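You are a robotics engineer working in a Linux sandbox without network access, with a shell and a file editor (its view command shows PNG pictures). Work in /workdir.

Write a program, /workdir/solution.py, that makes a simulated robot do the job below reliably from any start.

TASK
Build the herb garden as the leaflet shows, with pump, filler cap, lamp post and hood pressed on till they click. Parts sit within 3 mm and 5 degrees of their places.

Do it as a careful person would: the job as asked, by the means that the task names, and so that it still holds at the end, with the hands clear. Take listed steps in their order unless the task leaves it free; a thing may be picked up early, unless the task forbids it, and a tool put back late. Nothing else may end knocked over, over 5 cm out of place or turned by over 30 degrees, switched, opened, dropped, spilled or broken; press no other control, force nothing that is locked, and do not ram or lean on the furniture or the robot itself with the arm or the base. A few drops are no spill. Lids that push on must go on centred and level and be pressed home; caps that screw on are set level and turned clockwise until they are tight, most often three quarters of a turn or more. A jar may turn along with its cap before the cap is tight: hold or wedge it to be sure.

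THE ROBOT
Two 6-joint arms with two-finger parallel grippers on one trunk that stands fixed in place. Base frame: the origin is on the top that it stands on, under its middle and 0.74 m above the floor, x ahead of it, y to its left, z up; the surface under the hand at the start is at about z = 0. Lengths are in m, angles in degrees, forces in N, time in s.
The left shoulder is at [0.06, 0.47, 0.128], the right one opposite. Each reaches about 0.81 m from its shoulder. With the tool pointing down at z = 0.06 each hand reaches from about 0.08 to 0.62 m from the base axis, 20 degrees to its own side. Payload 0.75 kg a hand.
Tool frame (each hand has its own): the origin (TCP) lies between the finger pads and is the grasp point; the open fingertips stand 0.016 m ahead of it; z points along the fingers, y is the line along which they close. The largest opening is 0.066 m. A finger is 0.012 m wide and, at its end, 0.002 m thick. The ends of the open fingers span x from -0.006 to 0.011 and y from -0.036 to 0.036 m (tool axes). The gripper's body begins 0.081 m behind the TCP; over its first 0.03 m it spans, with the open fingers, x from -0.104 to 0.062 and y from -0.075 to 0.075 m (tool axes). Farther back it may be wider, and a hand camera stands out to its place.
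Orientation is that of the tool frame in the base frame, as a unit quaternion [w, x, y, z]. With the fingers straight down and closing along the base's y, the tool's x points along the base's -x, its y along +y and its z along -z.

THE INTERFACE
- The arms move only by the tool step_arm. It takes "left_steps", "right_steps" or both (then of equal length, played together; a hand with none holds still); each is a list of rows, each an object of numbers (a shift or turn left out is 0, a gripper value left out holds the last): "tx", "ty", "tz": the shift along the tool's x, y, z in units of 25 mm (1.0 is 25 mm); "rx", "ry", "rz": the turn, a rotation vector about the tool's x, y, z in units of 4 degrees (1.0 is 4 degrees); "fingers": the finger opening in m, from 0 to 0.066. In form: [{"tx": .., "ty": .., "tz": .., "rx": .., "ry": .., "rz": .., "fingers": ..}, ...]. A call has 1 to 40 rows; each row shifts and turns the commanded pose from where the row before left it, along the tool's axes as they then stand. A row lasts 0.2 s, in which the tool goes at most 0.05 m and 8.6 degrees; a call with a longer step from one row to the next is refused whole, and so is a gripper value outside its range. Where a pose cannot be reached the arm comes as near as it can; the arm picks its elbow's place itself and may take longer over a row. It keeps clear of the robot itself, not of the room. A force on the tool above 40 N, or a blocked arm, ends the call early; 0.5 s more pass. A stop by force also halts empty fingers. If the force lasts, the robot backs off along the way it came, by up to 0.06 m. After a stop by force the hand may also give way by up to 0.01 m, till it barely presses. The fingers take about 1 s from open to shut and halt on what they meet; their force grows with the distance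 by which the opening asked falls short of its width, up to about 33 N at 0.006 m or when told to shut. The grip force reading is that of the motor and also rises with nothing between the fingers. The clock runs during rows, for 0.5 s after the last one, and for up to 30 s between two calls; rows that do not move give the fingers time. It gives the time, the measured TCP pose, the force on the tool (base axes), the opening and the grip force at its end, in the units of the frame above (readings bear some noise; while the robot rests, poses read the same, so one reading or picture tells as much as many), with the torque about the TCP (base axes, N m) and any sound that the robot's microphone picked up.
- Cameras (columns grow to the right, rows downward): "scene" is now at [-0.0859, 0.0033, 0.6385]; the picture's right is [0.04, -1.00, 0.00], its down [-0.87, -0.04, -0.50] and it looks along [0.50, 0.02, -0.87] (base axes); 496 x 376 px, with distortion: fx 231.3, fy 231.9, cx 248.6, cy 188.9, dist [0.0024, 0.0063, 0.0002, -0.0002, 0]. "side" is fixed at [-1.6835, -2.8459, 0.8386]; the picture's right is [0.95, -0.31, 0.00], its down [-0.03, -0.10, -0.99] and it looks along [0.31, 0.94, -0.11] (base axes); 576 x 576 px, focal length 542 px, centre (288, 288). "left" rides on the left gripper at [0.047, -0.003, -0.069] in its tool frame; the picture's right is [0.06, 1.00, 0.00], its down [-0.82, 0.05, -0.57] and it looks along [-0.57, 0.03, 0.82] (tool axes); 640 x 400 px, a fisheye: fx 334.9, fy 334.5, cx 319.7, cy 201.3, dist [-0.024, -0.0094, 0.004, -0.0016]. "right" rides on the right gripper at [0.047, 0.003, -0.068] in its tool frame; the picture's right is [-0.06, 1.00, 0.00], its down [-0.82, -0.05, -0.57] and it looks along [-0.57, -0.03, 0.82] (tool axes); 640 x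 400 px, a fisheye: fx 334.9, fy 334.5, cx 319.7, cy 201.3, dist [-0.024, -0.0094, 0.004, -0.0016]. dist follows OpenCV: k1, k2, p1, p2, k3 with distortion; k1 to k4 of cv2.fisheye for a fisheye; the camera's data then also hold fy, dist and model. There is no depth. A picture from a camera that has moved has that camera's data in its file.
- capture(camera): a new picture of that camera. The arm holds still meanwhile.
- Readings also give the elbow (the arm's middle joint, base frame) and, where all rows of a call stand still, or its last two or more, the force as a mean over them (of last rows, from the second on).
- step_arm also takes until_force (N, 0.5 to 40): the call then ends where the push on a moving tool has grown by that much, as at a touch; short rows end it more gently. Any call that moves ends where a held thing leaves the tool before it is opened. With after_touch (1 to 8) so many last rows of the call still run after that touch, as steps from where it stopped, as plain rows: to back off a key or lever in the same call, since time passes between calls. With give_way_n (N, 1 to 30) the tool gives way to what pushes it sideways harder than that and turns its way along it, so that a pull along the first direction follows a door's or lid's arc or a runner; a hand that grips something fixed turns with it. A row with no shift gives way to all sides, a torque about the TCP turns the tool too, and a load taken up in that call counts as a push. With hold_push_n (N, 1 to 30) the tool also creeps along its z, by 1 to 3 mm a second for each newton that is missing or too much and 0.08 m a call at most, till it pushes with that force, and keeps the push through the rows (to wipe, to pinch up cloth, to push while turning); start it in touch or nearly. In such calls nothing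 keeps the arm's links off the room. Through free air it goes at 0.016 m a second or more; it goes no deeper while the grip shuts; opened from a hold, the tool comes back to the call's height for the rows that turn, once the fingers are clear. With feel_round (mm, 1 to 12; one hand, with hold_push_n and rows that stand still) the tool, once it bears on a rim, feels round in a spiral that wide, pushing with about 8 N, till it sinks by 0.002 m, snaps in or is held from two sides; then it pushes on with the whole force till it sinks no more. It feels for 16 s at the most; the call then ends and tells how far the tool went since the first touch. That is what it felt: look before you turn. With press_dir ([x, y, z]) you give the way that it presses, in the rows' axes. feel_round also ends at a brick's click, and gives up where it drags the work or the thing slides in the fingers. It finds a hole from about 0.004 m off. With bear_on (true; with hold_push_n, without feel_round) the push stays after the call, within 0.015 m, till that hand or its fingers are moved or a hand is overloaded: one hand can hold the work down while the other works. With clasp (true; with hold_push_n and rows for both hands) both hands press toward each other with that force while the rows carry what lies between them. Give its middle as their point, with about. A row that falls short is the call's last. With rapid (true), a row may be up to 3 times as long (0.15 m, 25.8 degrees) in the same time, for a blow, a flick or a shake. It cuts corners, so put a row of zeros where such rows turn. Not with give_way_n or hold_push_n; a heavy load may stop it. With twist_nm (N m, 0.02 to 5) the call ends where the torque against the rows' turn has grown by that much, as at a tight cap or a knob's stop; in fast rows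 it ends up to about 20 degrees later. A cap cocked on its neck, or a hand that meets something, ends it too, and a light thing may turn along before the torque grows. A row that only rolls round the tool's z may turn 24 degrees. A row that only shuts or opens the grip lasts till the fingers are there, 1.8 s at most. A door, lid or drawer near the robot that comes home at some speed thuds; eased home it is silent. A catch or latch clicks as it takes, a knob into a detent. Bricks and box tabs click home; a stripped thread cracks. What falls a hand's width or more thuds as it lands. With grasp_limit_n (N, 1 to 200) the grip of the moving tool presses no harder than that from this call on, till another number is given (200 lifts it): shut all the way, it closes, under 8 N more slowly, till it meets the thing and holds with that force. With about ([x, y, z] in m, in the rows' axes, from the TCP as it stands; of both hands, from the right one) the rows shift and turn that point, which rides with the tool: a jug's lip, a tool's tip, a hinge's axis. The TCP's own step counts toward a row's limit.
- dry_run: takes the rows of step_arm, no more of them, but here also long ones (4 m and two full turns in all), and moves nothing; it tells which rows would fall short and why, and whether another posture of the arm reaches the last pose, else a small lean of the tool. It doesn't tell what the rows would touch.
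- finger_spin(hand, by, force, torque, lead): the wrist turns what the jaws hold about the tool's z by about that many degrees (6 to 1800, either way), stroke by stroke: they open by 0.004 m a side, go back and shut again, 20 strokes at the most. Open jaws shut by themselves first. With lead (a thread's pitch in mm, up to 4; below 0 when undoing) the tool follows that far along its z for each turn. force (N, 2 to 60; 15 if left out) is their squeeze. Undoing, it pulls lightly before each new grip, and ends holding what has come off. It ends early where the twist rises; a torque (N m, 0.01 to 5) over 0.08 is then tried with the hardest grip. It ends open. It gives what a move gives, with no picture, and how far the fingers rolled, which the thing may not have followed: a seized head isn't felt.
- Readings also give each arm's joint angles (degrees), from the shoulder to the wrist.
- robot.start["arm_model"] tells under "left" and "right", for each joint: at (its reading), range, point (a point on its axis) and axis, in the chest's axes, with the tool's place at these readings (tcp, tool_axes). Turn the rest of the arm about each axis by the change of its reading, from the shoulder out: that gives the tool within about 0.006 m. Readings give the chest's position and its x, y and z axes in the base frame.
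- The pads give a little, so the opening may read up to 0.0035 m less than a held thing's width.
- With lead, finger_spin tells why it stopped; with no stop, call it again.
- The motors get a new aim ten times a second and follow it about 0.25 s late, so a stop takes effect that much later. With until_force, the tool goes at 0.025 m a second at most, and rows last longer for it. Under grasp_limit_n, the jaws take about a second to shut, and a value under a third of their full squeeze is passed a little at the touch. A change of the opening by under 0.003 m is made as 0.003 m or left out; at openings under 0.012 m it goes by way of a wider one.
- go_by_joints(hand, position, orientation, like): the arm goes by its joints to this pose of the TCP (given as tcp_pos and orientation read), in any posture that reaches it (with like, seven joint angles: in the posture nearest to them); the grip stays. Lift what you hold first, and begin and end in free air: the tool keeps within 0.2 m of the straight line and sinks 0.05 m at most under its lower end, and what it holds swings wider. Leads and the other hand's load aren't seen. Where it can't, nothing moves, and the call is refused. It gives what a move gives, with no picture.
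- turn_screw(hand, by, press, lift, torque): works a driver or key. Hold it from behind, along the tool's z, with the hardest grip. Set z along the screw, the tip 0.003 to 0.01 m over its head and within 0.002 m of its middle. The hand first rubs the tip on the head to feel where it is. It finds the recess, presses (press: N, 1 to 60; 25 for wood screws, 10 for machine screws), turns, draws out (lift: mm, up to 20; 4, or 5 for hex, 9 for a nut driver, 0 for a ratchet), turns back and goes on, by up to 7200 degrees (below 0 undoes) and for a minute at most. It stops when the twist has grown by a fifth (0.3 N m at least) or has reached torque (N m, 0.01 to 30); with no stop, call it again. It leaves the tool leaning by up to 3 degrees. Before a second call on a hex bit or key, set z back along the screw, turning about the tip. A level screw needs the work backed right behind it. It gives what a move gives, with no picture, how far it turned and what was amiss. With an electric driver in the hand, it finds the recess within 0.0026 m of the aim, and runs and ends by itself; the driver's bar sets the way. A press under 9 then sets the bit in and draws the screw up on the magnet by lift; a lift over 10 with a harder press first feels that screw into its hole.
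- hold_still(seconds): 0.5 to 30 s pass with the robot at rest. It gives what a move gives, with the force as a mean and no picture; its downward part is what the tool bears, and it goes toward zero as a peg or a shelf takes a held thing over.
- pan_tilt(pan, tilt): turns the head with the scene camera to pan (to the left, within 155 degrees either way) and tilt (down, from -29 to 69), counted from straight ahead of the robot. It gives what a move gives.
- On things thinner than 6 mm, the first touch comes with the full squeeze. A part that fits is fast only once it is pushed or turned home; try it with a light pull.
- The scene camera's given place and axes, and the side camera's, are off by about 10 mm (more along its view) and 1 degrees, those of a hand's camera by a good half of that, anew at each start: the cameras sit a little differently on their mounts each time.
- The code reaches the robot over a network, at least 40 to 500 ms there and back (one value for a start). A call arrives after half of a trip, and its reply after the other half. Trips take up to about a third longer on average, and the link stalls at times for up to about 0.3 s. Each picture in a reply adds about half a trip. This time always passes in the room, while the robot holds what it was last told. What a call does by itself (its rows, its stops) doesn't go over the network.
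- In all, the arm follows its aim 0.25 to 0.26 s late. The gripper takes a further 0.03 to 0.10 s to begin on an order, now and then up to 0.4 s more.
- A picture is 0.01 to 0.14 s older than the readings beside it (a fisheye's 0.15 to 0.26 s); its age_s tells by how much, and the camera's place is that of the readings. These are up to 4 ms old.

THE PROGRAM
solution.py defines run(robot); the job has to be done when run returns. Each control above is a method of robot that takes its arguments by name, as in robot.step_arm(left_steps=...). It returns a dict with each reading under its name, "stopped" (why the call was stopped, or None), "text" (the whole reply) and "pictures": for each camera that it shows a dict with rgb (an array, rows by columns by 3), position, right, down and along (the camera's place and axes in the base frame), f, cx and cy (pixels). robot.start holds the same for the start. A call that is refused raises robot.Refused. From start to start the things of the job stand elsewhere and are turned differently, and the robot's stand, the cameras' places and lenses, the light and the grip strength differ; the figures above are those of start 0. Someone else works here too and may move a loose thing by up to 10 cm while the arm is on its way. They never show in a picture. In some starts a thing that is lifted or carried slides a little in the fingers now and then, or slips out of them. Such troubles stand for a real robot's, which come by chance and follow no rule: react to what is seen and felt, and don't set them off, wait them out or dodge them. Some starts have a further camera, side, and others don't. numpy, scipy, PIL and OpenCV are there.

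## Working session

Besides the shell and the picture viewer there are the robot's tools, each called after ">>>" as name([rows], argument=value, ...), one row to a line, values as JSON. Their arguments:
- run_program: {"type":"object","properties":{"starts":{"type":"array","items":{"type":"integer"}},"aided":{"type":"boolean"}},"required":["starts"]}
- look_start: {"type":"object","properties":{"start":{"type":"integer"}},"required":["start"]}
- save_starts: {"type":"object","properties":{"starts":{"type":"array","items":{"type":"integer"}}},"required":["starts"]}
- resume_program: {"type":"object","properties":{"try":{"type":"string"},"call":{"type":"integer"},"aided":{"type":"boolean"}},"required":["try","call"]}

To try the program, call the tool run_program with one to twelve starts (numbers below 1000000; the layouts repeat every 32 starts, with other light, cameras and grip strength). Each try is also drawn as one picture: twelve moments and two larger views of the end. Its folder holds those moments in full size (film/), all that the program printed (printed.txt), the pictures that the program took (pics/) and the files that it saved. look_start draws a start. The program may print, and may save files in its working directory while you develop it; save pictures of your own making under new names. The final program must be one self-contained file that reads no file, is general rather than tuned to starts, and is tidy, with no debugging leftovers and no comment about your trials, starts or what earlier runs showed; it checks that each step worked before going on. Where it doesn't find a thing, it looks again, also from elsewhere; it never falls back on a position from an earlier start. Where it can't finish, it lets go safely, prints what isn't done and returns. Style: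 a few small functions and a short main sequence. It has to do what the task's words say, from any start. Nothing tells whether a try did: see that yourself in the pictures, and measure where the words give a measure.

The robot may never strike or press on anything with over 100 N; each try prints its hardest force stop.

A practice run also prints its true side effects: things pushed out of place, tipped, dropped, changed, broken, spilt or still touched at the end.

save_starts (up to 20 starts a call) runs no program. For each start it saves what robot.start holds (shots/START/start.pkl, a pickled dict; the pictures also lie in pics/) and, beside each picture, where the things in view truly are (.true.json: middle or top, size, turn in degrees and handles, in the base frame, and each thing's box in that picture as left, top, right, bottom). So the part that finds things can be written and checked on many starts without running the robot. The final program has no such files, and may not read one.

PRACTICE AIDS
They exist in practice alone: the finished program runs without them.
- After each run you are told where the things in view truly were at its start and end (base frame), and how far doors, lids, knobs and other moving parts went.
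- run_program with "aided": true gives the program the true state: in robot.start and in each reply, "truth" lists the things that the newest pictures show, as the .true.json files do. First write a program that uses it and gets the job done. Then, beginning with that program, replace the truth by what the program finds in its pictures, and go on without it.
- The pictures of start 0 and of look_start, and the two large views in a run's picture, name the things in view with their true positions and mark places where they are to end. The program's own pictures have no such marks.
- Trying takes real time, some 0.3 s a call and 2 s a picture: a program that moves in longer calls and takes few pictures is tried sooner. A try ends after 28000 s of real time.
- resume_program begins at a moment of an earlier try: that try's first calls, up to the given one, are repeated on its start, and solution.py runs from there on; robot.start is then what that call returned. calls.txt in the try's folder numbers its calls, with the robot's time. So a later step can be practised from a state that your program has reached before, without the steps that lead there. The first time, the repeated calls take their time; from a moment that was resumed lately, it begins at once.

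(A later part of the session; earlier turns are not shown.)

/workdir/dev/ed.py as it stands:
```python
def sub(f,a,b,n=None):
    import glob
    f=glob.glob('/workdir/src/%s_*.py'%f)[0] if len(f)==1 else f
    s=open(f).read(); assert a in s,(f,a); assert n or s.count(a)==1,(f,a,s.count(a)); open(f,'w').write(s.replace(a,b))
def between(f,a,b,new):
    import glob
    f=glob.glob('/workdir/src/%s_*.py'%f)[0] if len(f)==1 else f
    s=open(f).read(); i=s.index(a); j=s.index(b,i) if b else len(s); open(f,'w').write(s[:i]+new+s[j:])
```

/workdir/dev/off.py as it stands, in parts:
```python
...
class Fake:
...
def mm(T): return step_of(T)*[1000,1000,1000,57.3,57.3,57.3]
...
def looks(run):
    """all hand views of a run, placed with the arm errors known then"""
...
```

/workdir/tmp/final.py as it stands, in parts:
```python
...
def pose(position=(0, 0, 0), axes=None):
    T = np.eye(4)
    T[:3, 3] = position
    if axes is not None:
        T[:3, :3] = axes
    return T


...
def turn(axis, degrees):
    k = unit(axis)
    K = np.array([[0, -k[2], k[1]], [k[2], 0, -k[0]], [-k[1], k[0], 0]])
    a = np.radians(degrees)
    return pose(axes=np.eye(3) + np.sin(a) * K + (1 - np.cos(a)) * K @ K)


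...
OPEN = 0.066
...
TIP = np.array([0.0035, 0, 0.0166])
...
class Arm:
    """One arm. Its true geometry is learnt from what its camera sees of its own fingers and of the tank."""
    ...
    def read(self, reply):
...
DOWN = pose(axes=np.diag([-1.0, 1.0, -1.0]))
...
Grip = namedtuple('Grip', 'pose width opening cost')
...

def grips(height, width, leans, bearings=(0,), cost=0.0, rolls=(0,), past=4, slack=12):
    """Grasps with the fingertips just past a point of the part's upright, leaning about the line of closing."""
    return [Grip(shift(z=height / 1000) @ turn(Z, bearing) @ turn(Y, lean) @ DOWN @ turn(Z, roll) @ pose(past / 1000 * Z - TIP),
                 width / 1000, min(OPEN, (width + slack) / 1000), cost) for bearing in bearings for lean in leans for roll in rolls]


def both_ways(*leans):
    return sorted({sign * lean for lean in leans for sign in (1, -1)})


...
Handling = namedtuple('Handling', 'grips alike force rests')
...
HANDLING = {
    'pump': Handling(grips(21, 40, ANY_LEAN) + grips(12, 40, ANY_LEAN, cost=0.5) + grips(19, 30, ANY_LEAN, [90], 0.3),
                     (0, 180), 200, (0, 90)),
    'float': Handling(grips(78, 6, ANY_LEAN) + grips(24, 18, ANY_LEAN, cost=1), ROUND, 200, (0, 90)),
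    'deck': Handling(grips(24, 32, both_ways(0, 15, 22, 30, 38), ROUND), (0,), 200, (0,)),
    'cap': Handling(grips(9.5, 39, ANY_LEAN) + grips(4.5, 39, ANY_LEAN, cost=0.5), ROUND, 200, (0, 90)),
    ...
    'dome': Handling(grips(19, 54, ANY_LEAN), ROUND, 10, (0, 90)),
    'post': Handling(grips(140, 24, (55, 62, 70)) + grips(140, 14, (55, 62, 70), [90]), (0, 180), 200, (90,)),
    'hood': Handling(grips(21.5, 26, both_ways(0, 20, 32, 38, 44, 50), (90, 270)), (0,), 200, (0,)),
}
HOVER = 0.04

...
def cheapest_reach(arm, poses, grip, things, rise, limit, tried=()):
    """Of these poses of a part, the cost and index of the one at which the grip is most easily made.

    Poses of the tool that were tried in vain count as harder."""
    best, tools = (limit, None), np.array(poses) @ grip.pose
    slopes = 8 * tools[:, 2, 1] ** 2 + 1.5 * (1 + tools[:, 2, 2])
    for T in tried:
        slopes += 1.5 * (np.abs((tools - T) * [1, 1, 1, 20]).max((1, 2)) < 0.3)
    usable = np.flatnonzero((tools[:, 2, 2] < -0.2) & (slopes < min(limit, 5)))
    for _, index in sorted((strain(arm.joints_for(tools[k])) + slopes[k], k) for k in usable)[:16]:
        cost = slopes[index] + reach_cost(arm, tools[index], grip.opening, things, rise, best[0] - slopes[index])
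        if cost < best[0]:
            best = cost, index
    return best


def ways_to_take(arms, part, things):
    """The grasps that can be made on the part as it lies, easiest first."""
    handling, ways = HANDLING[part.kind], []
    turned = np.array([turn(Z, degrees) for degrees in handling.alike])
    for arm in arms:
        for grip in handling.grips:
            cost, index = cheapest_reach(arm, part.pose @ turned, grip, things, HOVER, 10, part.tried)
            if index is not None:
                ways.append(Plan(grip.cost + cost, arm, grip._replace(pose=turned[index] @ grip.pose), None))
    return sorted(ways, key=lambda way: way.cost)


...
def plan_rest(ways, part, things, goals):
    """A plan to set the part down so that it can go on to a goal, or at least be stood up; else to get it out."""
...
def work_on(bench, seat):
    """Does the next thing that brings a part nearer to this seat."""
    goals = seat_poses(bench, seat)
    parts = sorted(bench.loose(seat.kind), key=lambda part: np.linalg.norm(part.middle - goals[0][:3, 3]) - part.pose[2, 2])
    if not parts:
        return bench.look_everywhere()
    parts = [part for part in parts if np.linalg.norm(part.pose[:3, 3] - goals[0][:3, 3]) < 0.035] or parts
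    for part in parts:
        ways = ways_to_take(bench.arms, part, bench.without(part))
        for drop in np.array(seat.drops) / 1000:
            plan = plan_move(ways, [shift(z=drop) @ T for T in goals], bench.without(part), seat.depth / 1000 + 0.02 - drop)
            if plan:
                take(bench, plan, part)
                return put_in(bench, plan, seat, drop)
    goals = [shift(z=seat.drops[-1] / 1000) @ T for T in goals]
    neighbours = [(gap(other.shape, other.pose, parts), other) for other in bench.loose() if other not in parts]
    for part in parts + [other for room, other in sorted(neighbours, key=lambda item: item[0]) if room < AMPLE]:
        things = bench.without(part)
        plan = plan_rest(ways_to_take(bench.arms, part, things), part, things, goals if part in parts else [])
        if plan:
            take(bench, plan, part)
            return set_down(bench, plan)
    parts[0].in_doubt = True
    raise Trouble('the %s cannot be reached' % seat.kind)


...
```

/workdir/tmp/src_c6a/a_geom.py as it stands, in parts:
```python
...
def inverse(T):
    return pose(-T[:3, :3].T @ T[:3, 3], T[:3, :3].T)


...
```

View /workdir/tmp/a.png

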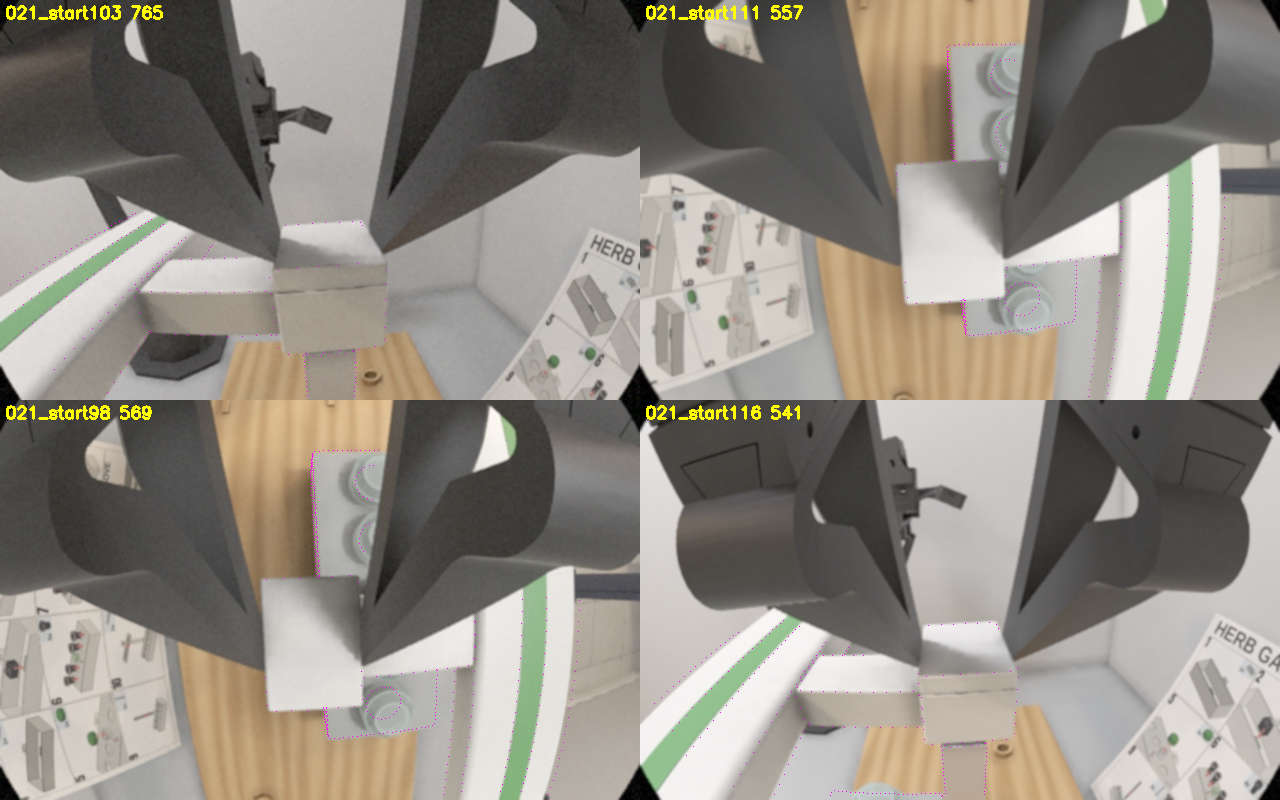

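```bash
cd /workdir && for r in runs/020_* runs/021_*; do n=$(grep -n "===== hood" $r/log.txt | tail -1 | cut -d: -f1); [ -z "$n" ] && continue; echo "== $r $(tail -n +$n $r/log.txt | head -1 | sed 's/.*right/right/;s/.*left/left/') looks $(tail -n +$n $r/log.txt | grep -c 'base post')"; tail -n +$n $r/log.txt | grep -E "lower|press" | tail -n +3 | cut -c12- | tr -s ' ' | sed 's/\] \[.*/]/; s/lower/L/; s/press/P/' | tr '\n' ';' | cut -c1-620; echo; done
```

```text
== runs/020_start72 right 2.16 leans 38.11 38.06 looks 2
 L 9.46 [-0.25 -0.52 9.3 ]; L 4.73 [-0.83 -1.11 4.67]; L 0.0 [-0.41 -0.95 0.87]; L 0.0 [-1. -1.1 2.81]; P 6.0 [-0.29 -1.44 1.64]; P 12.0 [-0.04 -1.39 1.19]; P 18.0 [-0.06 -1.44 -0.01];

== runs/020_start75 right 1.85 leans 39.25 38.15 looks 2
 L 6.09 [0.93 0.49 7.63]; L 0.0 [-0.45 0.94 0.99]; L 0.0 [-0.58 0.8 3.29]; P 6.0 [-0.47 0.66 0.25]; P 12.0 [-0.46 0.66 -0.18]; P 18.0 [ 0.06 0.98 -0.74]; P 24.0 [-0.11 0.9 -1.12];

== runs/020_start78 right 1.92 leans 37.95 38.02 looks 2
 L 6.66 [0.28 0.24 5.89]; L 0.0 [ 0.31 0.59 -1.22]; L 0.0 [-0.61 -0.12 2.54]; P 6.0 [ 0.33 -0.33 0.36]; P 12.0 [ 0.22 -0.29 0.38]; P 18.0 [ 0.2 -0.34 0.33]; P 24.0 [ 0.38 0.01 -1.1 ];

== runs/020_start92 right 1.81 leans 37.29 38.04 looks 2
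 L 6.76 [0.18 0.63 6.05]; L 0.0 [0.18 0.5 0.08]; L 0.0 [-0.03 0.21 4.57]; P 6.0 [-0.17 0.13 1.42]; P 12.0 [-0.07 0.24 0.82]; P 18.0 [0.11 0.33 0.24];

== runs/020_start95 right 2.42 leans 38.17 38.12 looks 8
 L 6.85 [-0.4 -0.33 8.21]; L 0.0 [-1.07 -0.53 6.87]; L 6.48 [-0.75 -0.23 7.32]; L 0.0 [-1.02 -0.49 6.84]; L 5.78 [ 0.51 -0.98 9.13]; L 0.0 [-0.12 -2.23 8.1 ]; L 9.44 [ 1.07 -0.8 9.18]; L 4.72 [-1.31 -0.29 6.71]; L 0.0 [-0.62 -0.43 0.42]; L 0.0 [-1.36 -0.46 3.14]; P 6.0 [-0.97 -0.01 0.59]; P 12.0 [0.04 0.02 0.28]; P 18.0 [ 0.28 -0.27 -1.09];

== runs/021_start101 right 4.41 leans 37.87 38.14 looks 0
 L 11.13 [-0.14 -0.98 13.14]; L 0.0 [ 0.64 -1.47 1.51]; L 6.11 [ 0.11 -0.16 7.66]; L 0.0 [0.42 0.45 0.62]; L 0.0 [ 0.44 -0.17 2.27]; L 10.43 [-0.15 -1.09 11.35]; L 0.0 [-0.77 -0.69 1.86]; L 6.59 [ 0.41 -1.36 5.72]; L 0.0 [-0.5 -0.49 -1.35]; L 0.0 [ 0.16 -0.24 -1.33];

== runs/021_start102 right 1.8 leans 38.0 38.19 looks 6
 L 6.3 [-1.44 -0.22 7.51]; L 0.0 [-1.07 -1.1 7.55]; L 6.62 [-0.11 -0.25 7.83]; L 0.0 [-0.81 -0.72 7.21]; L 6.45 [0.21 0.02 7.11]; L 0.0 [-0.24 0.28 -0.44]; L 0.0 [-0.22 -0.43 3.38]; P 6.0 [ 0.03 -0.7 0.31]; P 12.0 [ 0.08 -0.7 0.26]; P 18.0 [ 0.11 -0.93 -0.59];

== runs/021_start103 right 2.13 leans 42.45 43.97 looks 4
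 L 5.54 [-2.2 0.1 9.33]; L 0.0 [-2.11 -0.77 9.14]; L 5.75 [-0. -2.44 8.05]; L 0.0 [-0.98 -2.71 3.08]; L 0.0 [-0.27 -2.44 6.55]; P 6.0 [ 1.42 -1.94 0.98]; P 12.0 [ 2.42 -1.9 0.87]; P 18.0 [ 2.66 -2.04 0.31]; P 24.0 [ 2.79 -2.28 -0.55];

== runs/021_start105 right 1.83 leans 37.89 37.98 looks 2
 L 6.38 [0.07 1.31 8.04]; L 0.0 [ 0.03 0.72 -1.38]; L 0.0 [-0.39 0.22 2.62]; P 6.0 [-0.26 0.17 1.17]; P 12.0 [-0.17 0.47 0.91]; P 18.0 [-0.35 0.69 -0.17];

== runs/021_start108 right 2.28 leans 37.82 38.18 looks 6
 L 6.63 [ 0.42 -0.65 7.25]; L 0.0 [-0.45 -0.58 6.73]; L 9.6 [ 0.61 -1.03 8.2 ]; L 4.8 [ 0.2 -0.51 6.89]; L 0.0 [-0.18 -0.64 6.35]; L 6.4 [ 0.63 -0.15 8.05]; L 0.0 [ 0.23 -0.41 1.51]; L 0.0 [ 0. -0.67 3.78]; P 6.0 [ 0.47 -0.94 0.65]; P 12.0 [ 0.81 -1.21 0.48]; P 18.0 [ 0.78 -0.95 -0.5 ];

== runs/021_start109 right 1.81 leans 37.67 38.2 looks 2
 L 6.5 [-1.62 0.57 7.9 ]; L 0.0 [-1.32 0.74 0.07]; L 0.0 [-1.53 0.64 4.02]; P 6.0 [-1.23 0.21 1.37]; P 12.0 [-0.94 0.51 0.88]; P 18.0 [-0.71 0.77 0.1 ];

== runs/021_start111 right 1.82 leans 37.95 38.04 looks 12
 L 6.72 [-0.56 -0.6 8.04]; L 0.0 [-1.88 -1.29 7.14]; L 6.57 [-0.45 -0.25 8.45]; L 0.0 [-1.48 -1.2 7.56]; L 6.58 [-0.02 -0.04 8.79]; L 0.0 [-1.06 -0.36 7.6 ]; L 6.38 [-0.28 -0.01 8.52]; L 0.0 [-1.51 -0.44 7.33]; L 6.9 [ 0.63 -0.06 9.54]; L 0.0 [ 0.01 -0.47 10.34]; L 9.57 [0.64 0.64 8.93]; L 4.78 [-0.54 0.62 7.43]; L 0.0 [-0.54 0.43 0.36]; L 0.0 [-1.22 -0.01 3.4 ]; P 6.0 [-1.27 0.43 0.38]; P 12.0 [-0.81 0.86 0.08]; P 18.0 [-0.89 0.6 -0.69];

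== runs/021_start116 right 2.28 leans 37.99 38.02 looks 4
 L 9.45 [ 1.1 0.46 10.48]; L 4.73 [ 0.31 -0.82 8.9 ]; L 0.0 [-0.23 -0.77 8.34]; L 5.88 [-1. -0.79 8. ]; L 0.0 [-1.01 -1.21 2.42]; L 0.0 [-0.32 -1.49 2.65]; P 6.0 [-0.54 -1.47 0.31]; P 12.0 [-0.49 -1.42 0.21]; P 18.0 [-0.32 -1.24 0.21]; P 24.0 [-0.22 -1.63 -0.98];

== runs/021_start96 right 1.86 leans 37.83 38.16 looks 2
 L 6.8 [-0.37 0.36 7.35]; L 0.0 [-0.15 1.08 -0.2 ]; L 0.0 [-0.5 0.49 3.82]; P 6.0 [-0.48 0.62 1.81]; P 12.0 [-0.4 0.74 0.68]; P 18.0 [-1.06 1.11 0.17];

== runs/021_start97 right 1.94 leans 35.67 37.98 looks 2
 L 9.41 [0.54 0.23 9.3 ]; L 4.71 [-0.18 -0.24 5.29]; L 0.0 [-0.11 0.44 2.21]; L 0.0 [-1.06 0.2 4.19]; P 6.0 [-0.71 -0.47 0.66]; P 12.0 [-0.88 -0.22 0.63]; P 18.0 [-0.31 -0.44 0.63]; P 24.0 [-0.17 -0.41 -0.51];

== runs/021_start98 right 1.84 leans 38.06 38.01 looks 10
 L 6.0 [ 0.04 -0.01 7.59]; L 0.0 [-0.13 -0.96 7.52]; L 6.29 [ 0.14 -0.63 7.81]; L 0.0 [ 0.06 -1.27 7.82]; L 6.4 [-0.79 -0.52 9.24]; L 0.0 [ 0.38 -1.65 6.58]; L 6.46 [ 0.03 -0.57 7.44]; L 0.0 [-0.35 -1.16 8.07]; L 9.56 [ 0.23 -0.75 9.1 ]; L 4.78 [-0.01 -1.04 7.41]; L 0.0 [ 0.03 -0.86 1.61]; L 0.0 [-0.67 -0.73 5.56]; P 6.0 [ 0.57 -0.71 1.03]; P 12.0 [ 0.96 -0.48 0.68]; P 18.0 [ 0.78 -0.65 0.53]; P 24.0 [ 0.86 -0.55 -0.61];

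== runs/021_start99 right 1.8 leans 37.65 38.05 looks 6
 L 6.67 [-0.34 -0.27 8.11]; L 0.0 [-0.52 -0.5 7.67]; L 6.75 [ 0.07 -0.21 7.73]; L 0.0 [-0.35 -0.56 7.7 ]; L 10.07 [ 0.2 -0.62 14.07]; L 5.04 [0.58 0.24 7.04]; L 0.0 [0.79 0.17 2.42]; L 0.0 [0.51 0.11 4.65]; P 6.0 [ 0.89 -0.07 0.82]; P 12.0 [0.59 0.47 0.43]; P 18.0 [ 1.16 0.11 -0.34];
```

```bash
cd /workdir && cat > dev/y2.py <<'E'
exec(open('/workdir/dev/off.py').read())
for run in sorted(glob.glob('/workdir/runs/02[01]_*')):
    run=run.split('/')[-1]; L=looks(run); ns=[n for n,d in L.items() if d['load']=='hood']
    post=None; out=[]
    for n,d in L.items():
        for t in d['truth']:
            if t['name']=='lamp post': post=t
    for n in ns:
        d=L[n]; h=[t for t in d['truth'] if t['name']=='lamp hood']
        if h and post:
            B=dict(d['things']); rel=inverse(B['post'])@B['hood']
            out.append((n,np.round((np.array(h[0]['centre'])-post['centre'])*1000,1),h[0]['yaw'],h[0]['tilt'],np.round(mm(rel),1)))
    print(run,len(ns),post and (post['centre'],post['yaw'],post['tilt']))
    for o in out[:4]+out[-1:]: print('    ',*o)
E
python dev/y2.py | head -90
```

```text
020_start64 0 None
020_start65 0 None
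020_start69 0 None
020_start71 0 None
020_start72 2 None
020_start75 3 None
020_start78 2 None
020_start84 0 None
020_start92 3 None
020_start95 8 None
021_start101 0 None
021_start102 6 None
021_start103 22 None
021_start105 2 None
021_start108 6 None
021_start109 2 None
021_start111 12 None
021_start116 4 None
021_start96 2 None
021_start97 2 None
021_start98 10 None
021_start99 6 None
```

```bash
cd /workdir && for f in runs/01[2-9]*/log.txt runs/02*/log.txt; do awk -v f=$f '/=====/{p=$4" "$5} /left the tool|slipped out|shifted in the/{print f, p, substr($0,1,130)}' $f; done; grep -h "load hood" runs/02*/log.txt | wc -l; for r in runs/02*/; do awk '/gripped/{g=$0;n=1} /load hood/{if(n){print substr(g,13), "|", substr($0,13)}; n=0}' $r/log.txt; done
```

```text
runs/016_start40/log.txt rest pump   79  201.5    >> step_arm {} stopped in row 6 (left hand): the held thing left the tool; the commanded pose is now the measured o
runs/016_start49/log.txt post 0  520 1141.1    >> step_arm {} stopped in row 7 (right hand): the held thing left the tool; the commanded pose is now the measured 
runs/016_start53/log.txt cap 0  157  331.6    >> step_arm {} heard: thud | stopped in row 7 (left hand): the held thing left the tool; the commanded pose is now 
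runs/020_start92/log.txt rest pump   78  192.3    >> step_arm {} stopped in row 11 (left hand): the held thing left the tool; the commanded pose is now the measured 
runs/021_start101/log.txt hood 0  602 1166.7    >> step_arm {} heard: thud, thud | stopped in row 34 (right hand): the held thing left the tool; the commanded pose
runs/021_start105/log.txt pot 118  285  625.1    >> step_arm {} heard: thud | stopped in row 9 (left hand): the held thing left the tool; the commanded pose is now 
runs/021_start108/log.txt rest pump   79  207.6    >> step_arm {} stopped in row 7 (left hand): the held thing left the tool; the commanded pose is now the measured o
runs/021_start97/log.txt plug 56  361  752.0    >> step_arm {} stopped in row 7 (left hand): the held thing left the tool; the commanded pose is now the measured o
runs/021_start99/log.txt hood 0  564 1096.1    >> step_arm {} stopped in row 6 (right hand): the held thing left the tool; the commanded pose is now the measured 
92
gripped 25.6 26.0 [-0.23  0.35 -0.1 ] | load hood 0.72 180 [ 0.79  0.48 -0.01 -0.02  0.24 -0.53]
gripped 25.4 26.0 [ 0.43  0.47 -0.44] | load hood 0.76 143 [ 0.34 -0.09  0.47 -0.16 -0.3  -0.07]
gripped 25.7 26.0 [ 0.15 -0.58 -1.48] | load hood 0.75 163 [-0.31 -1.01  0.92  1.81 -1.31  1.33]
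gripped 25.7 26.0 [0.14 0.61 0.02] | load hood 0.79 147 [-2.16 -0.54  2.15 -0.4  -0.37 -0.6 ]
gripped 25.4 26.0 [-1.17  0.44 -0.73] | load hood 0.78 134 [ 0.21  0.   -0.29  0.43 -0.17 -0.02]
gripped 25.7 26.0 [ 0.72  0.37 -0.52] | load hood 0.8 137 [ 0.18 -0.17 -0.42 -0.2  -0.8  -1.12]
gripped 25.1 26.0 [ 1.44 -1.09  2.49] | load hood 0.81 150 [-0.15  0.2   0.51 -0.22  0.14 -0.56]
gripped 25.6 26.0 [-0.75  0.05 -0.11] | load hood 0.79 127 [ 0.36 -0.28 -0.7  -0.51 -0.68 -1.15]
gripped 25.5 26.0 [-0.19  0.5  -0.  ] | load hood 0.79 162 [ 0.85 -0.24 -0.49 -0.34 -0.37 -1.22]
gripped 25.3 26.0 [0.52 0.1  0.66] | load hood 0.74 181 [ 0.77  0.69 -0.26 -0.12  0.16 -0.79]
gripped 25.6 26.0 [-0.    0.53  0.2 ] | load hood 0.78 153 [ 0.08 -0.69 -0.88 -0.61 -0.5  -1.16]
gripped 25.5 26.0 [0.23 0.34 0.02] | load hood 0.79 126 [-0.04 -0.29 -0.09 -0.18 -0.1  -0.78]
gripped 25.5 26.0 [-0.67 -0.61  0.07] | load hood 0.8 150 [ 0.23 -0.43 -0.53 -0.48 -0.35 -1.01]
gripped 25.5 26.0 [-1.04 -0.51 -0.29] | load hood 0.78 134 [ 0.34 -0.52 -0.55 -0.41 -0.73 -1.13]
gripped 25.7 26.0 [ 0.92 -0.14 -0.53] | load hood 0.83 161 [ 0.1   0.25  0.48 -0.41  0.29 -0.57]
gripped 25.5 26.0 [-0.74  0.26 -0.27] | load hood 0.81 146 [ 0.55 -0.36 -0.51 -0.35 -0.71 -1.07]
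gripped 25.5 26.0 [-0.26  0.06 -1.19] | load hood 0.74 145 [-0.49 -0.4   0.03  0.14  0.08 -0.65]
gripped 25.6 26.0 [-0.01 -0.4  -0.16] | load hood 0.8 130 [ 0.32 -0.22 -0.15 -0.24 -0.4  -1.09]
gripped 25.7 26.0 [-1.04 -0.12  0.18] | load hood 0.85 139 [ 0.3  -0.27 -0.53 -0.46 -0.58 -0.7 ]
```

```bash
cd /workdir && cat src/g_find.py; cat dev/ed.py; cat dev/p7.py
```

```text
# ---------------------------------------------------------------- finding things

DARK, GREEN, RED, PALE = 1, 2, 3, 4
CELL = 0.004


def white_of(views):
    """The colour that this camera gives to grey."""
    pixels = np.vstack([view.image[::4, ::4][view.clear[::4, ::4] > 0] for view in views])
    level = pixels.mean(1)
    pixels = pixels[(level > np.median(level)) & (np.ptp(pixels, axis=1) < 0.25 * level) & (pixels.max(1) < 245)]
    return np.median(pixels / pixels.mean(1, keepdims=True), 0).astype(np.float32)


def tints_of(view, white):
    """Marks the pixels that have the colour of a part."""
    r, g, b = cv2.split(cv2.blur(view.image, (3, 3)) / white)
    top = np.maximum(np.maximum(r, g), b) + 1
    level = np.percentile(top[::4, ::4][view.clear[::4, ::4] > 0], 60)
    tints = np.zeros(top.shape, np.uint8)
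    tints[(g - b) - 1.2 * (r - g) > 0.06 * top] = PALE
    tints[top < level * (0.6 - 0.45 * np.maximum(r - b, 0) / top)] = DARK
    tints[g - np.maximum(r, b) > 0.18 * top + 4] = GREEN
    tints[r - np.maximum(g, b) > 0.45 * top + 8] = RED
    return tints


def agreement(points, views, screens=()):
    """For each tint and point, how well the views agree that the point has this tint."""
    votes = np.zeros((5, len(points)), np.float32)
    for view in views:
        near = np.flatnonzero(np.linalg.norm(points - view.eye, axis=1) < 0.5)
        uv = view.project(points[near])
        tint, seen = sample(view.tints, uv, cv2.INTER_NEAREST), view.shows(uv)
        plain = np.flatnonzero(seen & (tint == 0))
        for screen in screens:
            back = inverse(screen.pose)
            seen[plain] &= ~screen.shape.hides(apply(back, view.eye), apply(back, points[near[plain]]))
        votes[tint[seen], near[seen]] += 1
    return votes / (votes + votes[0] + 0.6)


class Hull:
    """The cells of space that look like a part from all sides, apart from those of the known things."""

    def __init__(self, views, things, low, high):
        self.low = np.array(low) - 16 * CELL
        size = ((np.array(high) - self.low) / (2 * CELL)).astype(int) + 8
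        coarse = np.indices(size - 16).reshape(3, -1).T + 8
        likely = np.zeros(size, bool)
        likely[tuple(coarse.T)] = agreement(self.low + (2 * coarse + 0.5) * CELL, views)[1:].max(0) > 0.5
        self.cells = np.argwhere(likely.repeat(2, 0).repeat(2, 1).repeat(2, 2))
        self.size = 2 * size
        self.values = np.ones((5, len(self.cells)))
        for thing in things:
            self.clear(thing, 0.012 if thing.kind in ('fixed', 'leaflet') else 0.0 if thing.kind == 'board' else 0.005)
        screens = [thing for thing in things if thing.kind in ('tank', 'board')]
        self.values = np.clip(3 * agreement(self.points, views, screens) - 1.6, 0, 1)
        self.keep(self.values[1:].max(0) > 0)

    @property
    def points(self):
        return self.low + self.cells * CELL

    def keep(self, chosen):
        self.cells, self.values = self.cells[chosen], self.values[:, chosen]

    def clear(self, thing, margin):
        self.keep(thing.shape.distance(apply(inverse(thing.pose), self.points)) > margin)

    def lump(self, tint):
        """The middle of the thickest lump of a tint and how full the space round it is."""
        grid = np.zeros(self.size, np.float32)
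        grid[tuple(self.cells.T)] = self.values[tint]
        fullness = gaussian_filter(grid, 2.5, truncate=2.5)[tuple(self.cells.T)] * (self.values[tint] > 0.3)
        return (self.points[np.argmax(fullness)], fullness.max()) if len(fullness) else (np.zeros(3), 0.0)

    def placings(self, kind, spot):
        """The poses of a part near this spot in which it best fills the hull, each with its score."""
        tint, probes, turns = template(kind)
        origin = np.round((spot - self.low) / CELL).astype(int) - 24
        local = self.cells - origin
        inside = ((local >= 0) & (local < 49)).all(1)
        grid = np.zeros((49, 49, 49), np.float32)
        grid[tuple(local[inside].T)] = self.values[tint, inside]
        centres = np.argwhere(grid > 0.3)
        centres = centres[np.linalg.norm(centres - 24, axis=1) < 5.5]
        strides, flat = np.array([49 * 49, 49, 1]), grid.ravel()
        best = []
        for R, offsets in zip(turns, probes):
            values = flat[(centres @ strides)[:, None] + offsets @ strides]
            scores = values[:, :PROBES].mean(1) - 0.7 * values[:, PROBES:].mean(1)
            best.append((scores.max(), pose(self.low + (origin + centres[scores.argmax()]) * CELL, R)))
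        best.sort(key=lambda item: -item[0])
        return [(score, T @ pose(-Thing(kind, T).centre)) for score, T in best[:40]]


PROBES = 80
TINTS = {'pot': DARK, 'plug': DARK, 'pump': DARK, 'cap': GREEN, 'float': RED, 'dome': PALE}


@lru_cache(None)
def template(kind):
    """A part's tint, and for many turns of it the cells that lie within it and just outside it."""
    part = Thing(kind, np.eye(4))
    points = np.random.default_rng(0).uniform(-1, 1, (60000, 3)) * (part.radius + 0.007)
    depth = part.shape.distance(points + part.centre)
    points = np.vstack([points[depth < -0.001][:PROBES], points[(depth > 0.003) & (depth < 0.007)][:PROBES]])
    turns = [(turn(Z, bearing) @ turn(X, tilt) @ turn(Z, roll))[:3, :3] for tilt in range(0, 181, 18)
             for bearing in np.linspace(0, 360, 1 + int(22 * math.sin(math.radians(tilt))), endpoint=False)
             for roll in (range(0, 180, 22) if kind == 'pump' else [0])]
    return TINTS[kind], [np.round(points @ R.T / CELL).astype(int) for R in turns], turns


def merit(found):
    return (found.share - 0.3) * found.count


def look_alikes(kind, T):
    """The poses in which a part has nearly the same outline as in this one."""
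    if kind == 'pump':
        centre, turns = 0.017 * Z, Rotation.create_group('O').as_matrix()
        turns = [R for R in turns if R[:, 1].sum() > 0]
    else:
        centre, turns = 0.015 * Z if kind == 'dome' else Thing(kind, T).centre, [np.eye(3), spin(0, 180)]
    return [T @ pose(centre, R) @ pose(-centre) for R in turns]


def best_views(views, point, count, things=()):
    """The views that show this point from nearest."""
    points = point + 0.012 * np.vstack([X, Y, -X, -Y]) + 0.005 * Z
    screens = [thing for thing in things if thing.kind in ('tank', 'leaflet')]
    showing = [view for view in views if in_sight(view, points, screens).sum() > 2]
    return sorted(showing, key=lambda view: np.linalg.norm(view.eye - point))[:count]


def fit_part(kind, guess, views, others, shifts=4, turns=12, reaches=(8, 5, 3, 2)):
    """Fits a part to the views; shifts and turns tell how far off the guess may be, in base axes about its middle."""
    covariance = carried(doubt(shifts, turns), pose(Thing(kind, guess).centre, guess[:3, :3].T))
    return fit(SHAPES[kind], guess, views, covariance, reaches, others)


# Parts with the same outline either way round: the turn between the two ways, the face with a hollow, and rings across that.
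HOLLOWS = {'cap': (shift(z=0.014) @ turn(X, 180), -Z, [circle(radius, 0) for radius in (4, 9, 13, 16)]),
           'deck': (turn(Z, 180), Z, [circle(radius, 12, -43) for radius in (1, 4, 8, 11)])}


def right_way_round(kind, T, views, others):
    """This pose of a part, or the one with the same outline if that has the hollow where the views show it."""
    if kind not in HOLLOWS:
        return T
    over, face, rings = HOLLOWS[kind]

    def hollowness(T):
        points = apply(T, rings)
        shades = [np.log(1 + sample(view.image, view.project(points))) for view in views
                  if angle(view.eye - points[0, 0], T[:3, :3] @ face) < 63
                  and in_sight(view, np.vstack(points), [Thing(kind, T), *others]).all()]
        return sum(min(np.abs(np.diff(shade, axis=0)).mean() - 0.08, 0.08) for shade in shades)

    return max(T, T @ over, key=hollowness)


def levelled(T, z):
    return shift(T[0, 3], T[1, 3], z) @ turn(Z, heading(T[:3, 0]))


def search(kind, groups, views, others=(), blur=5, keep=8, tilt=0.5):
    """The fits of a large, flat thing, best first, out of groups of poses that each share one turn."""
    shape, maps, starts = SHAPES[kind], [view.edge_maps(blur) for view in views], []
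    for poses in groups:
        back = inverse(np.mean(poses, 0))
        support, shown = sum((np.array(edge_support(view, edge_map, shape.seen_from(apply(back, view.eye)), poses))
                              for view, edge_map in zip(views, maps)), np.zeros((2, len(poses))))
        score = support / (shown + 0.3)
        starts += [(score[k], poses[k]) for k in np.argsort(-score)[:2]]
    starts.sort(key=lambda start: -start[0])
    fits = [fit_part(kind, T, views, others, (10, 10, 3), (tilt, tilt, 4), (blur, blur // 2 + 2, 3, 2, 2)) for _, T in starts[:keep]]
    return sorted(fits, key=lambda found: -found.share * found.count ** 0.3)


def level_poses(xs, ys, z, yaws):
    places = np.array([shift(x, y, z) for x in xs for y in ys])
    return [places @ turn(Z, yaw) for yaw in yaws]


def room_below(kind, T, things):
    """How far a part at this pose floats over what could bear it; below zero if it is sunk into it."""
    points = apply(T, SHAPES[kind].skin)
    return min([points[:, 2].min()] + [thing.shape.distance(apply(inverse(thing.pose), points)).min()
                                       for thing in things if thing.kind in ('board', 'tank', 'deck')])


def dropped(kind, poses, things):
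    """The poses let down onto what would bear the part, leaving out those with nothing close below them."""
    falls = ((shift(z=-drop) @ T for drop in np.arange(-0.012, 0.026, 0.002)) for T in poses)
    landed = (next((T for T in fall if room_below(kind, T, things) < 0), None) for fall in falls)
    return [T for T in landed if T is not None]


def at_rest(kind, T):
    """The poses in which a part would stand, or lie along its present bearing, with its middle where it is."""
    part, bearing = Thing(kind, T), heading(T[:3, 2])
    if kind == 'pump':
        turns = [turn(Z, yaw) for yaw in range(0, 180, 20)]
    else:
        turns = [turn(Z, bearing + back) @ turn(Y, tilt) for back, tilt in zip((0, 180), (0, 180))]
        turns += [turn(Z, bearing + back) @ turn(Y, HANDLING[kind].rests[-1]) for back in (0, 180)]
    return [pose(part.middle) @ R @ pose(-part.centre) for R in turns]


def overlaps(part, things):
    return any(np.linalg.norm(thing.middle - part.middle) < 0.015 for thing in things
               if thing.kind == part.kind or thing.kind in TINTS and thing.middle[2] < 0.06)


def best_fit(kind, guesses, views, others, reach):
    """The best fit of a part from these guesses, and from the poses that look like the best of them."""
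    def worth(found):
        return merit(found) - 1e5 * max(0, -0.003 - room_below(kind, found.pose, others))

    found = max((fit_part(kind, T, views, others, reaches=(reach, 7, 5, 3)) for T in guesses), key=worth)
    if found.share < 0.25:
        return found
    guesses = look_alikes(kind, found.pose) + dropped(kind, at_rest(kind, found.pose)[:4 * (kind != 'pump')], others)
    found = max((fit_part(kind, T, views, others, 3, 8, (6, 4, 3, 2)) for T in guesses), key=worth)
    return fit_part(kind, right_way_round(kind, found.pose, views, others), views, others, 2, 5, (3, 2))


def part_at(hull, spot, kinds, views, things):
    """The part of one of these kinds that the lump at this spot turns out to be, or None."""
    placings = {kind: hull.placings(kind, spot) for kind in kinds}
    shapely = max(found[0][0] for found in placings.values())
    views, best = best_views(views, spot, 5, things), (None, Fit(None, None, 0, 0))
    for tried, reach in ((slice(3), 9), (slice(3, 40, 2), 14)):
        for kind, found in placings.items():
            guesses = dropped(kind, [T for _, T in found[tried]] + at_rest(kind, found[0][1]), things)
            if found[0][0] > max(0.15, shapely - 0.3) and guesses:
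                fitted = best_fit(kind, guesses, views, things, reach)
                best = max(best, (kind, fitted), key=lambda item: merit(item[1]))
                note('cand', kind, reach, spot * 1000, found[0][0], fitted.share, fitted.count, angle(fitted.pose[:3, 2], Z))
        if best[1].share > 0.68 or shapely < 0.65:
            break
    part = best[1].share > 0.5 and Thing(best[0], best[1].pose)
    return part if part and not overlaps(part, things) else None


def dark_spots(views, things, low, high):
    """The places where something small and dark lies flat, apart from the known things; the plainest first."""
    xs, ys, spots = np.arange(low[0], high[0], CELL), np.arange(low[1], high[1], CELL), []
    for z in (0.01, 0.03):
        grid = np.stack(np.meshgrid(xs, ys, z), -1).reshape(-1, 3)
        dark = agreement(grid, views)[DARK].reshape(len(ys), len(xs))
        plain = gaussian_filter(dark, 1.5) - gaussian_filter(dark, 5)
        peaks = ((plain == maximum_filter(plain, 9)) & (plain > 0.1)).ravel()
        spots += [(value, spot) for value, spot in zip(plain.ravel()[peaks], grid[peaks]) if all(
            thing.shape.distance(apply(inverse(thing.pose), spot)) > (thing.kind != 'board') * 0.008 for thing in things)]
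    return [spot for _, spot in sorted(spots, key=lambda item: -item[0])]


def post_in(views, things, low, high):
    """The lying post, found by its black tenon, or None."""
    for spot in dark_spots(views, things, low, high)[:12]:
        groups = [[pose(spot - 0.002 * Z) @ turn(Z, yaw) @ turn(Y, tilt) @ shift(z=-0.0125) for tilt in (86, 90, 94)]
                  for yaw in range(0, 360, 3)]
        found = search('post', groups, best_views(views, spot, 4, things), things, 15, 3, 2)[0]
        found = fit_part('post', found.pose, best_views(views, Thing('post', found.pose).middle, 8, things), things)
        note('post?', spot * 1000, found.share, found.count)
        if found.share > 0.55 and found.count > 400:
            return Thing('post', found.pose)
    return None


def hood_in(hull, views, things):
    """The hood, found by its long green stripe, or None."""
    points = hull.points[hull.values[GREEN] > 0.3]
    if len(points) < 30:
        return None
    pairs = points[np.random.default_rng(0).integers(len(points), size=(300, 2))]
    lines = [points[np.linalg.norm(np.cross(points - a, unit(b - a)), axis=1) < 0.01] for a, b in pairs if (a != b).any()]
    stripe = max(lines, key=lambda line: len(np.unique(np.round(np.linalg.norm(line - line[0], axis=1) / 0.01))))
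    along = np.linalg.svd(stripe - stripe.mean(0), full_matrices=False)[2][0]
    spans = (stripe - stripe.mean(0)) @ along
    middle = stripe.mean(0) + along * (spans.min() + spans.max()) / 2
    groups = [[frame(middle - drop * Z + slide * along, Z - along[2] * along, way * along) @ turn(Y, tilt) @ shift(0.076, 0, -0.015)
               for drop in (0, 0.006, 0.012) for slide in (-0.01, 0, 0.01)] for way in (1, -1) for tilt in range(-20, 21, 5)]
    found = search('hood', groups, best_views(views, middle, 4, things), things, 11, 4, 3)[0]
    found = fit_part('hood', found.pose, best_views(views, middle, 8, things), things, 3, 3)
    return Thing('hood', found.pose) if found.share > 0.45 else None


def parts_in(views, things, wanted, low, high):
    """Those of the wanted parts (a list of kinds) that the views show within this box of space."""
    hull, wanted, known = Hull(views, things, low, high), list(wanted), list(things)

    def accept(part):
        if part:
            known.append(part)
            wanted.remove(part.kind)
            hull.clear(part, 0.009)

    if 'hood' in wanted:
        accept(hood_in(hull, views, known))
    for tint in (RED, GREEN, PALE, DARK):
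        for _ in range(60):
            kinds = [kind for kind in TINTS if TINTS[kind] == tint and kind in wanted]
            spot, fullness = hull.lump(tint)
            if fullness < 0.15 or not kinds:
                break
            part = part_at(hull, spot, kinds, views, known)
            accept(part)
            hull.keep(np.linalg.norm(hull.points - spot, axis=1) > (0.01 if part else 0.028))
    if 'post' in wanted:
        accept(post_in(views, known, low, high))
    return known[len(things):]


def deck_in(views, things, low, high):
    """The deck as it lies level within this box of space, in a list; the list is empty if it is not there."""
    low, high = np.maximum(low, (0.1, -0.3, 0)), np.minimum(high, (0.6, 0.3, 1))
    places = np.arange(low[0], high[0], 0.012), np.arange(low[1], high[1], 0.012)
    near = best_views(views, np.r_[(low + high)[:2] / 2, 0.1], 3)
    if not (near and len(places[0]) and len(places[1])):
        return []
    found = search('deck', level_poses(*places, BOARD_TOP, range(-88, 92, 4)), near, things, 17, 6)[0]
    near = best_views(views, Thing('deck', found.pose).middle, 6, things)
    found = fit_part('deck', found.pose, near, things, 3, 2)
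    return [Thing('deck', right_way_round('deck', found.pose, views, things))] if found.share > 0.55 else []
def sub(f,a,b,n=None):
    import glob
    f=glob.glob('/workdir/src/%s_*.py'%f)[0] if len(f)==1 else f
    s=open(f).read(); assert a in s,(f,a); assert n or s.count(a)==1,(f,a,s.count(a)); open(f,'w').write(s.replace(a,b))
def between(f,a,b,new):
    import glob
    f=glob.glob('/workdir/src/%s_*.py'%f)[0] if len(f)==1 else f
    s=open(f).read(); i=s.index(a); j=s.index(b,i) if b else len(s); open(f,'w').write(s[:i]+new+s[j:])
# offline plan test on true layouts
exec(open('/workdir/dev/off.py').read()); exec(open('/workdir/dev/aid.py').read())
def take(b,plan,part):
    arm=plan.arm; b.call_on(arm); arm.width=plan.grip.opening; b.move(arm,arm.joints_for(shift(z=HOVER)@part.pose@plan.grip.pose)); arm.load=part; arm.held=inverse(plan.grip.pose); arm.width=plan.grip.width
def fin(b,arm,goal,h,drop):
    b.move(arm,arm.joints_for(shift(z=h)@goal@inverse(arm.held))); arm.load.pose=shift(z=-drop)@goal; arm.load=None; arm.width=min(OPEN,arm.width+0.012); arm.q=arm.joints_for(shift(z=HOVER)@goal@inverse(arm.held)) if arm.joints_for(shift(z=HOVER)@goal@inverse(arm.held)) is not None else arm.q
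def put_in(b,plan,seat,drop): fin(b,plan.arm,plan.goal,seat.depth/1000-drop+0.02,drop)
def set_down(b,plan): fin(b,plan.arm,plan.goal,0.03,0)
def follow(s,path,*a,**k): s.q=path[-1]
Arm.follow=follow
HOODS={1:(0.3,-0.42,110),5:(0.36,-0.42,-140),8:(0.42,-0.42,-140),10:(0.45,-0.37,-105),11:(0.345,-0.39,-80),16:(0.33,-0.39,-100),17:(0.45,-0.40,-95),18:(0.42,-0.43,-60),20:(0.3,-0.41,-70),21:(0.31,-0.41,-53),28:(0.47,-0.4,-90),29:(0.345,-0.4,-90),31:(0.3,-0.41,-60)}
for s in map(int,sys.argv[1:]):
    truth=json.load(open(glob.glob(f'/workdir/shots/{s}/pics/*scene.true.json')[0])); truth=truth if isinstance(truth,list) else truth['things']
    b=Bench(Fake(s)); f=[t for t in truth if t['name']=='level float'][0]['centre']
    tank=b.add('tank',shift(f[0]-0.1553,f[1]-0.300,BOARD_TOP)); b.built={tank:None}
    b.add('board',tank.pose@shift(0.0902,-0.0053,-BOARD_TOP)); b.add('leaflet',shift(0.52,tank.pose[1,3],0))
    for t in truth:
        if 'lamp' not in t['name']: b.add(*true_pose(t))
    b.add('stand',b.the('float').pose)
    b.add('post',shift(0.2195,tank.pose[1,3]-0.275,0.028)@turn(Y,90))
    x,y,yaw=HOODS.get(s,(0.345,-0.40+tank.pose[1,3],90)); b.add('hood',shift(x,y,0.018)@turn(Z,yaw)@shift(0.076))
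    out=[]; t0=time.process_time()
    def note(*a):
        if a[0]=='route': out.append('r%.0f/%d'%(a[1]*1000,a[2]))
        elif 'rest' in a[0]: out.append('rest-%s(%.0f>%.0f)'%(a[1],a[5],a[9]))
        elif a[10]>4: out.append('%s cost %.1f'%(a[1],a[10]))
    for seat in SEATS:
        for k in range(4):
            try: work_on(b,seat)
            except Trouble as e:
                out.append('!!'+str(e)); 
                for a in b.arms: a.load=None
                break
            except Exception as e: out.append('!!'+repr(e)); break
            p=part_in(b,seat)
            if p: b.built[p]=seat; break
        else: out.append('!!loop '+seat.kind)
        if out and out[-1].startswith('!!'): break
    print(s,b.missing(),'%.0fs'%(time.process_time()-t0),*out,flush=True)
```

```bash
cd /workdir && cp -r src tmp/src_c8a && cat > /tmp/e1.py <<'E'
exec(open('/workdir/dev/ed.py').read())
# spare grasps
between('f','def grips(','def both_ways','''def grips(height, width, leans, bearings=(0,), cost=0.0, rolls=(0,), past=4, slack=12, at=(0, 0)):
    """Grasps with the fingertips just past a point of the part, leaning about the line of closing."""
    point, tips = pose(np.array([*at, height]) / 1000), pose(past / 1000 * Z - TIP)
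    return [Grip(point @ turn(Z, bearing) @ turn(Y, lean) @ DOWN @ turn(Z, roll) @ tips, width / 1000,
                 min(OPEN, (width + slack) / 1000), cost) for bearing in bearings for lean in leans for roll in rolls]


''')
sub('f',"""    'post': Handling(grips(140, 24, (55, 62, 70)) + grips(140, 14, (55, 62, 70), [90]), (0, 180), 200, (90,)),
    'hood': Handling(grips(21.5, 26, both_ways(0, 20, 32, 38, 44, 50), (90, 270)), (0,), 200, (0,)),
}
""","""    'post': Handling(grips(140, 24, (55, 62, 70)) + grips(140, 24, (55, 62, 70), cost=1, past=1)
                     + grips(140, 14, (55, 62, 70), [90]), (0, 180), 200, (90,)),
    'hood': Handling(grips(21.5, 26, (0, 20, 32, 38, 44, 50), (90, 270), HA)
                     + grips(21.5, 26, (-20, -32, -38, -44, -50), (90, 270), HB), (0,), 200, (0,)),
}
# Grasps that serve only to move a long part to where it can be taken properly.
MAKESHIFTS = {
    'post': [grip for height in (110, 140, 170) for width, bearing in ((24, 0), (14, 90))
             for grip in grips(height, width, both_ways(45, 60, 75, 90, 105, 120, 135), [bearing], 1, past=1)],
    'hood': [grip for y in (-35, 35) for grip in grips(11, 50, both_ways(0, 15, 30, 45), (90, 270), 1, at=(-76, y))]
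    + grips(11, 24, both_ways(0, 15), (0, 180), 1, at=(-32, 0)),
}
""")
between('f','def ways_to_take(','            cost, index','''def ways_to_take(arms, part, things, makeshifts=()):
    """The grasps that can be made on the part as it lies, easiest first."""
    handling, ways = HANDLING[part.kind], []
    turned = np.array([turn(Z, degrees) for degrees in handling.alike])
    for arm in arms:
        for grip in [*handling.grips, *makeshifts]:
''')
sub('i',"""        plan = plan_rest(ways_to_take(bench.arms, part, things), part, things, goals if part in parts else [])
""","""        ways = ways_to_take(bench.arms, part, things, MAKESHIFTS.get(part.kind, ()))
        plan = plan_rest(ways, part, things, goals if part in parts else [])
""")
E
python /tmp/e1.py && cat > /tmp/t.py <<'E'
HA=HB=0
exec(open('/workdir/dev/off.py').read())
for l in (38,-38):
    g=grips(21.5,26,[l],[90])[0]; a=Arm(Fake(0),'right'); print(l,(g.pose@a.drawn_mount)[:3,2], g.pose[:3,2])
E
python /tmp/t.py
```

```text
38 [ 0.03 -0.05 -1.  ] [-0.   -0.62 -0.79]
-38 [ 0.03  0.96 -0.29] [ 0.    0.62 -0.79]
```

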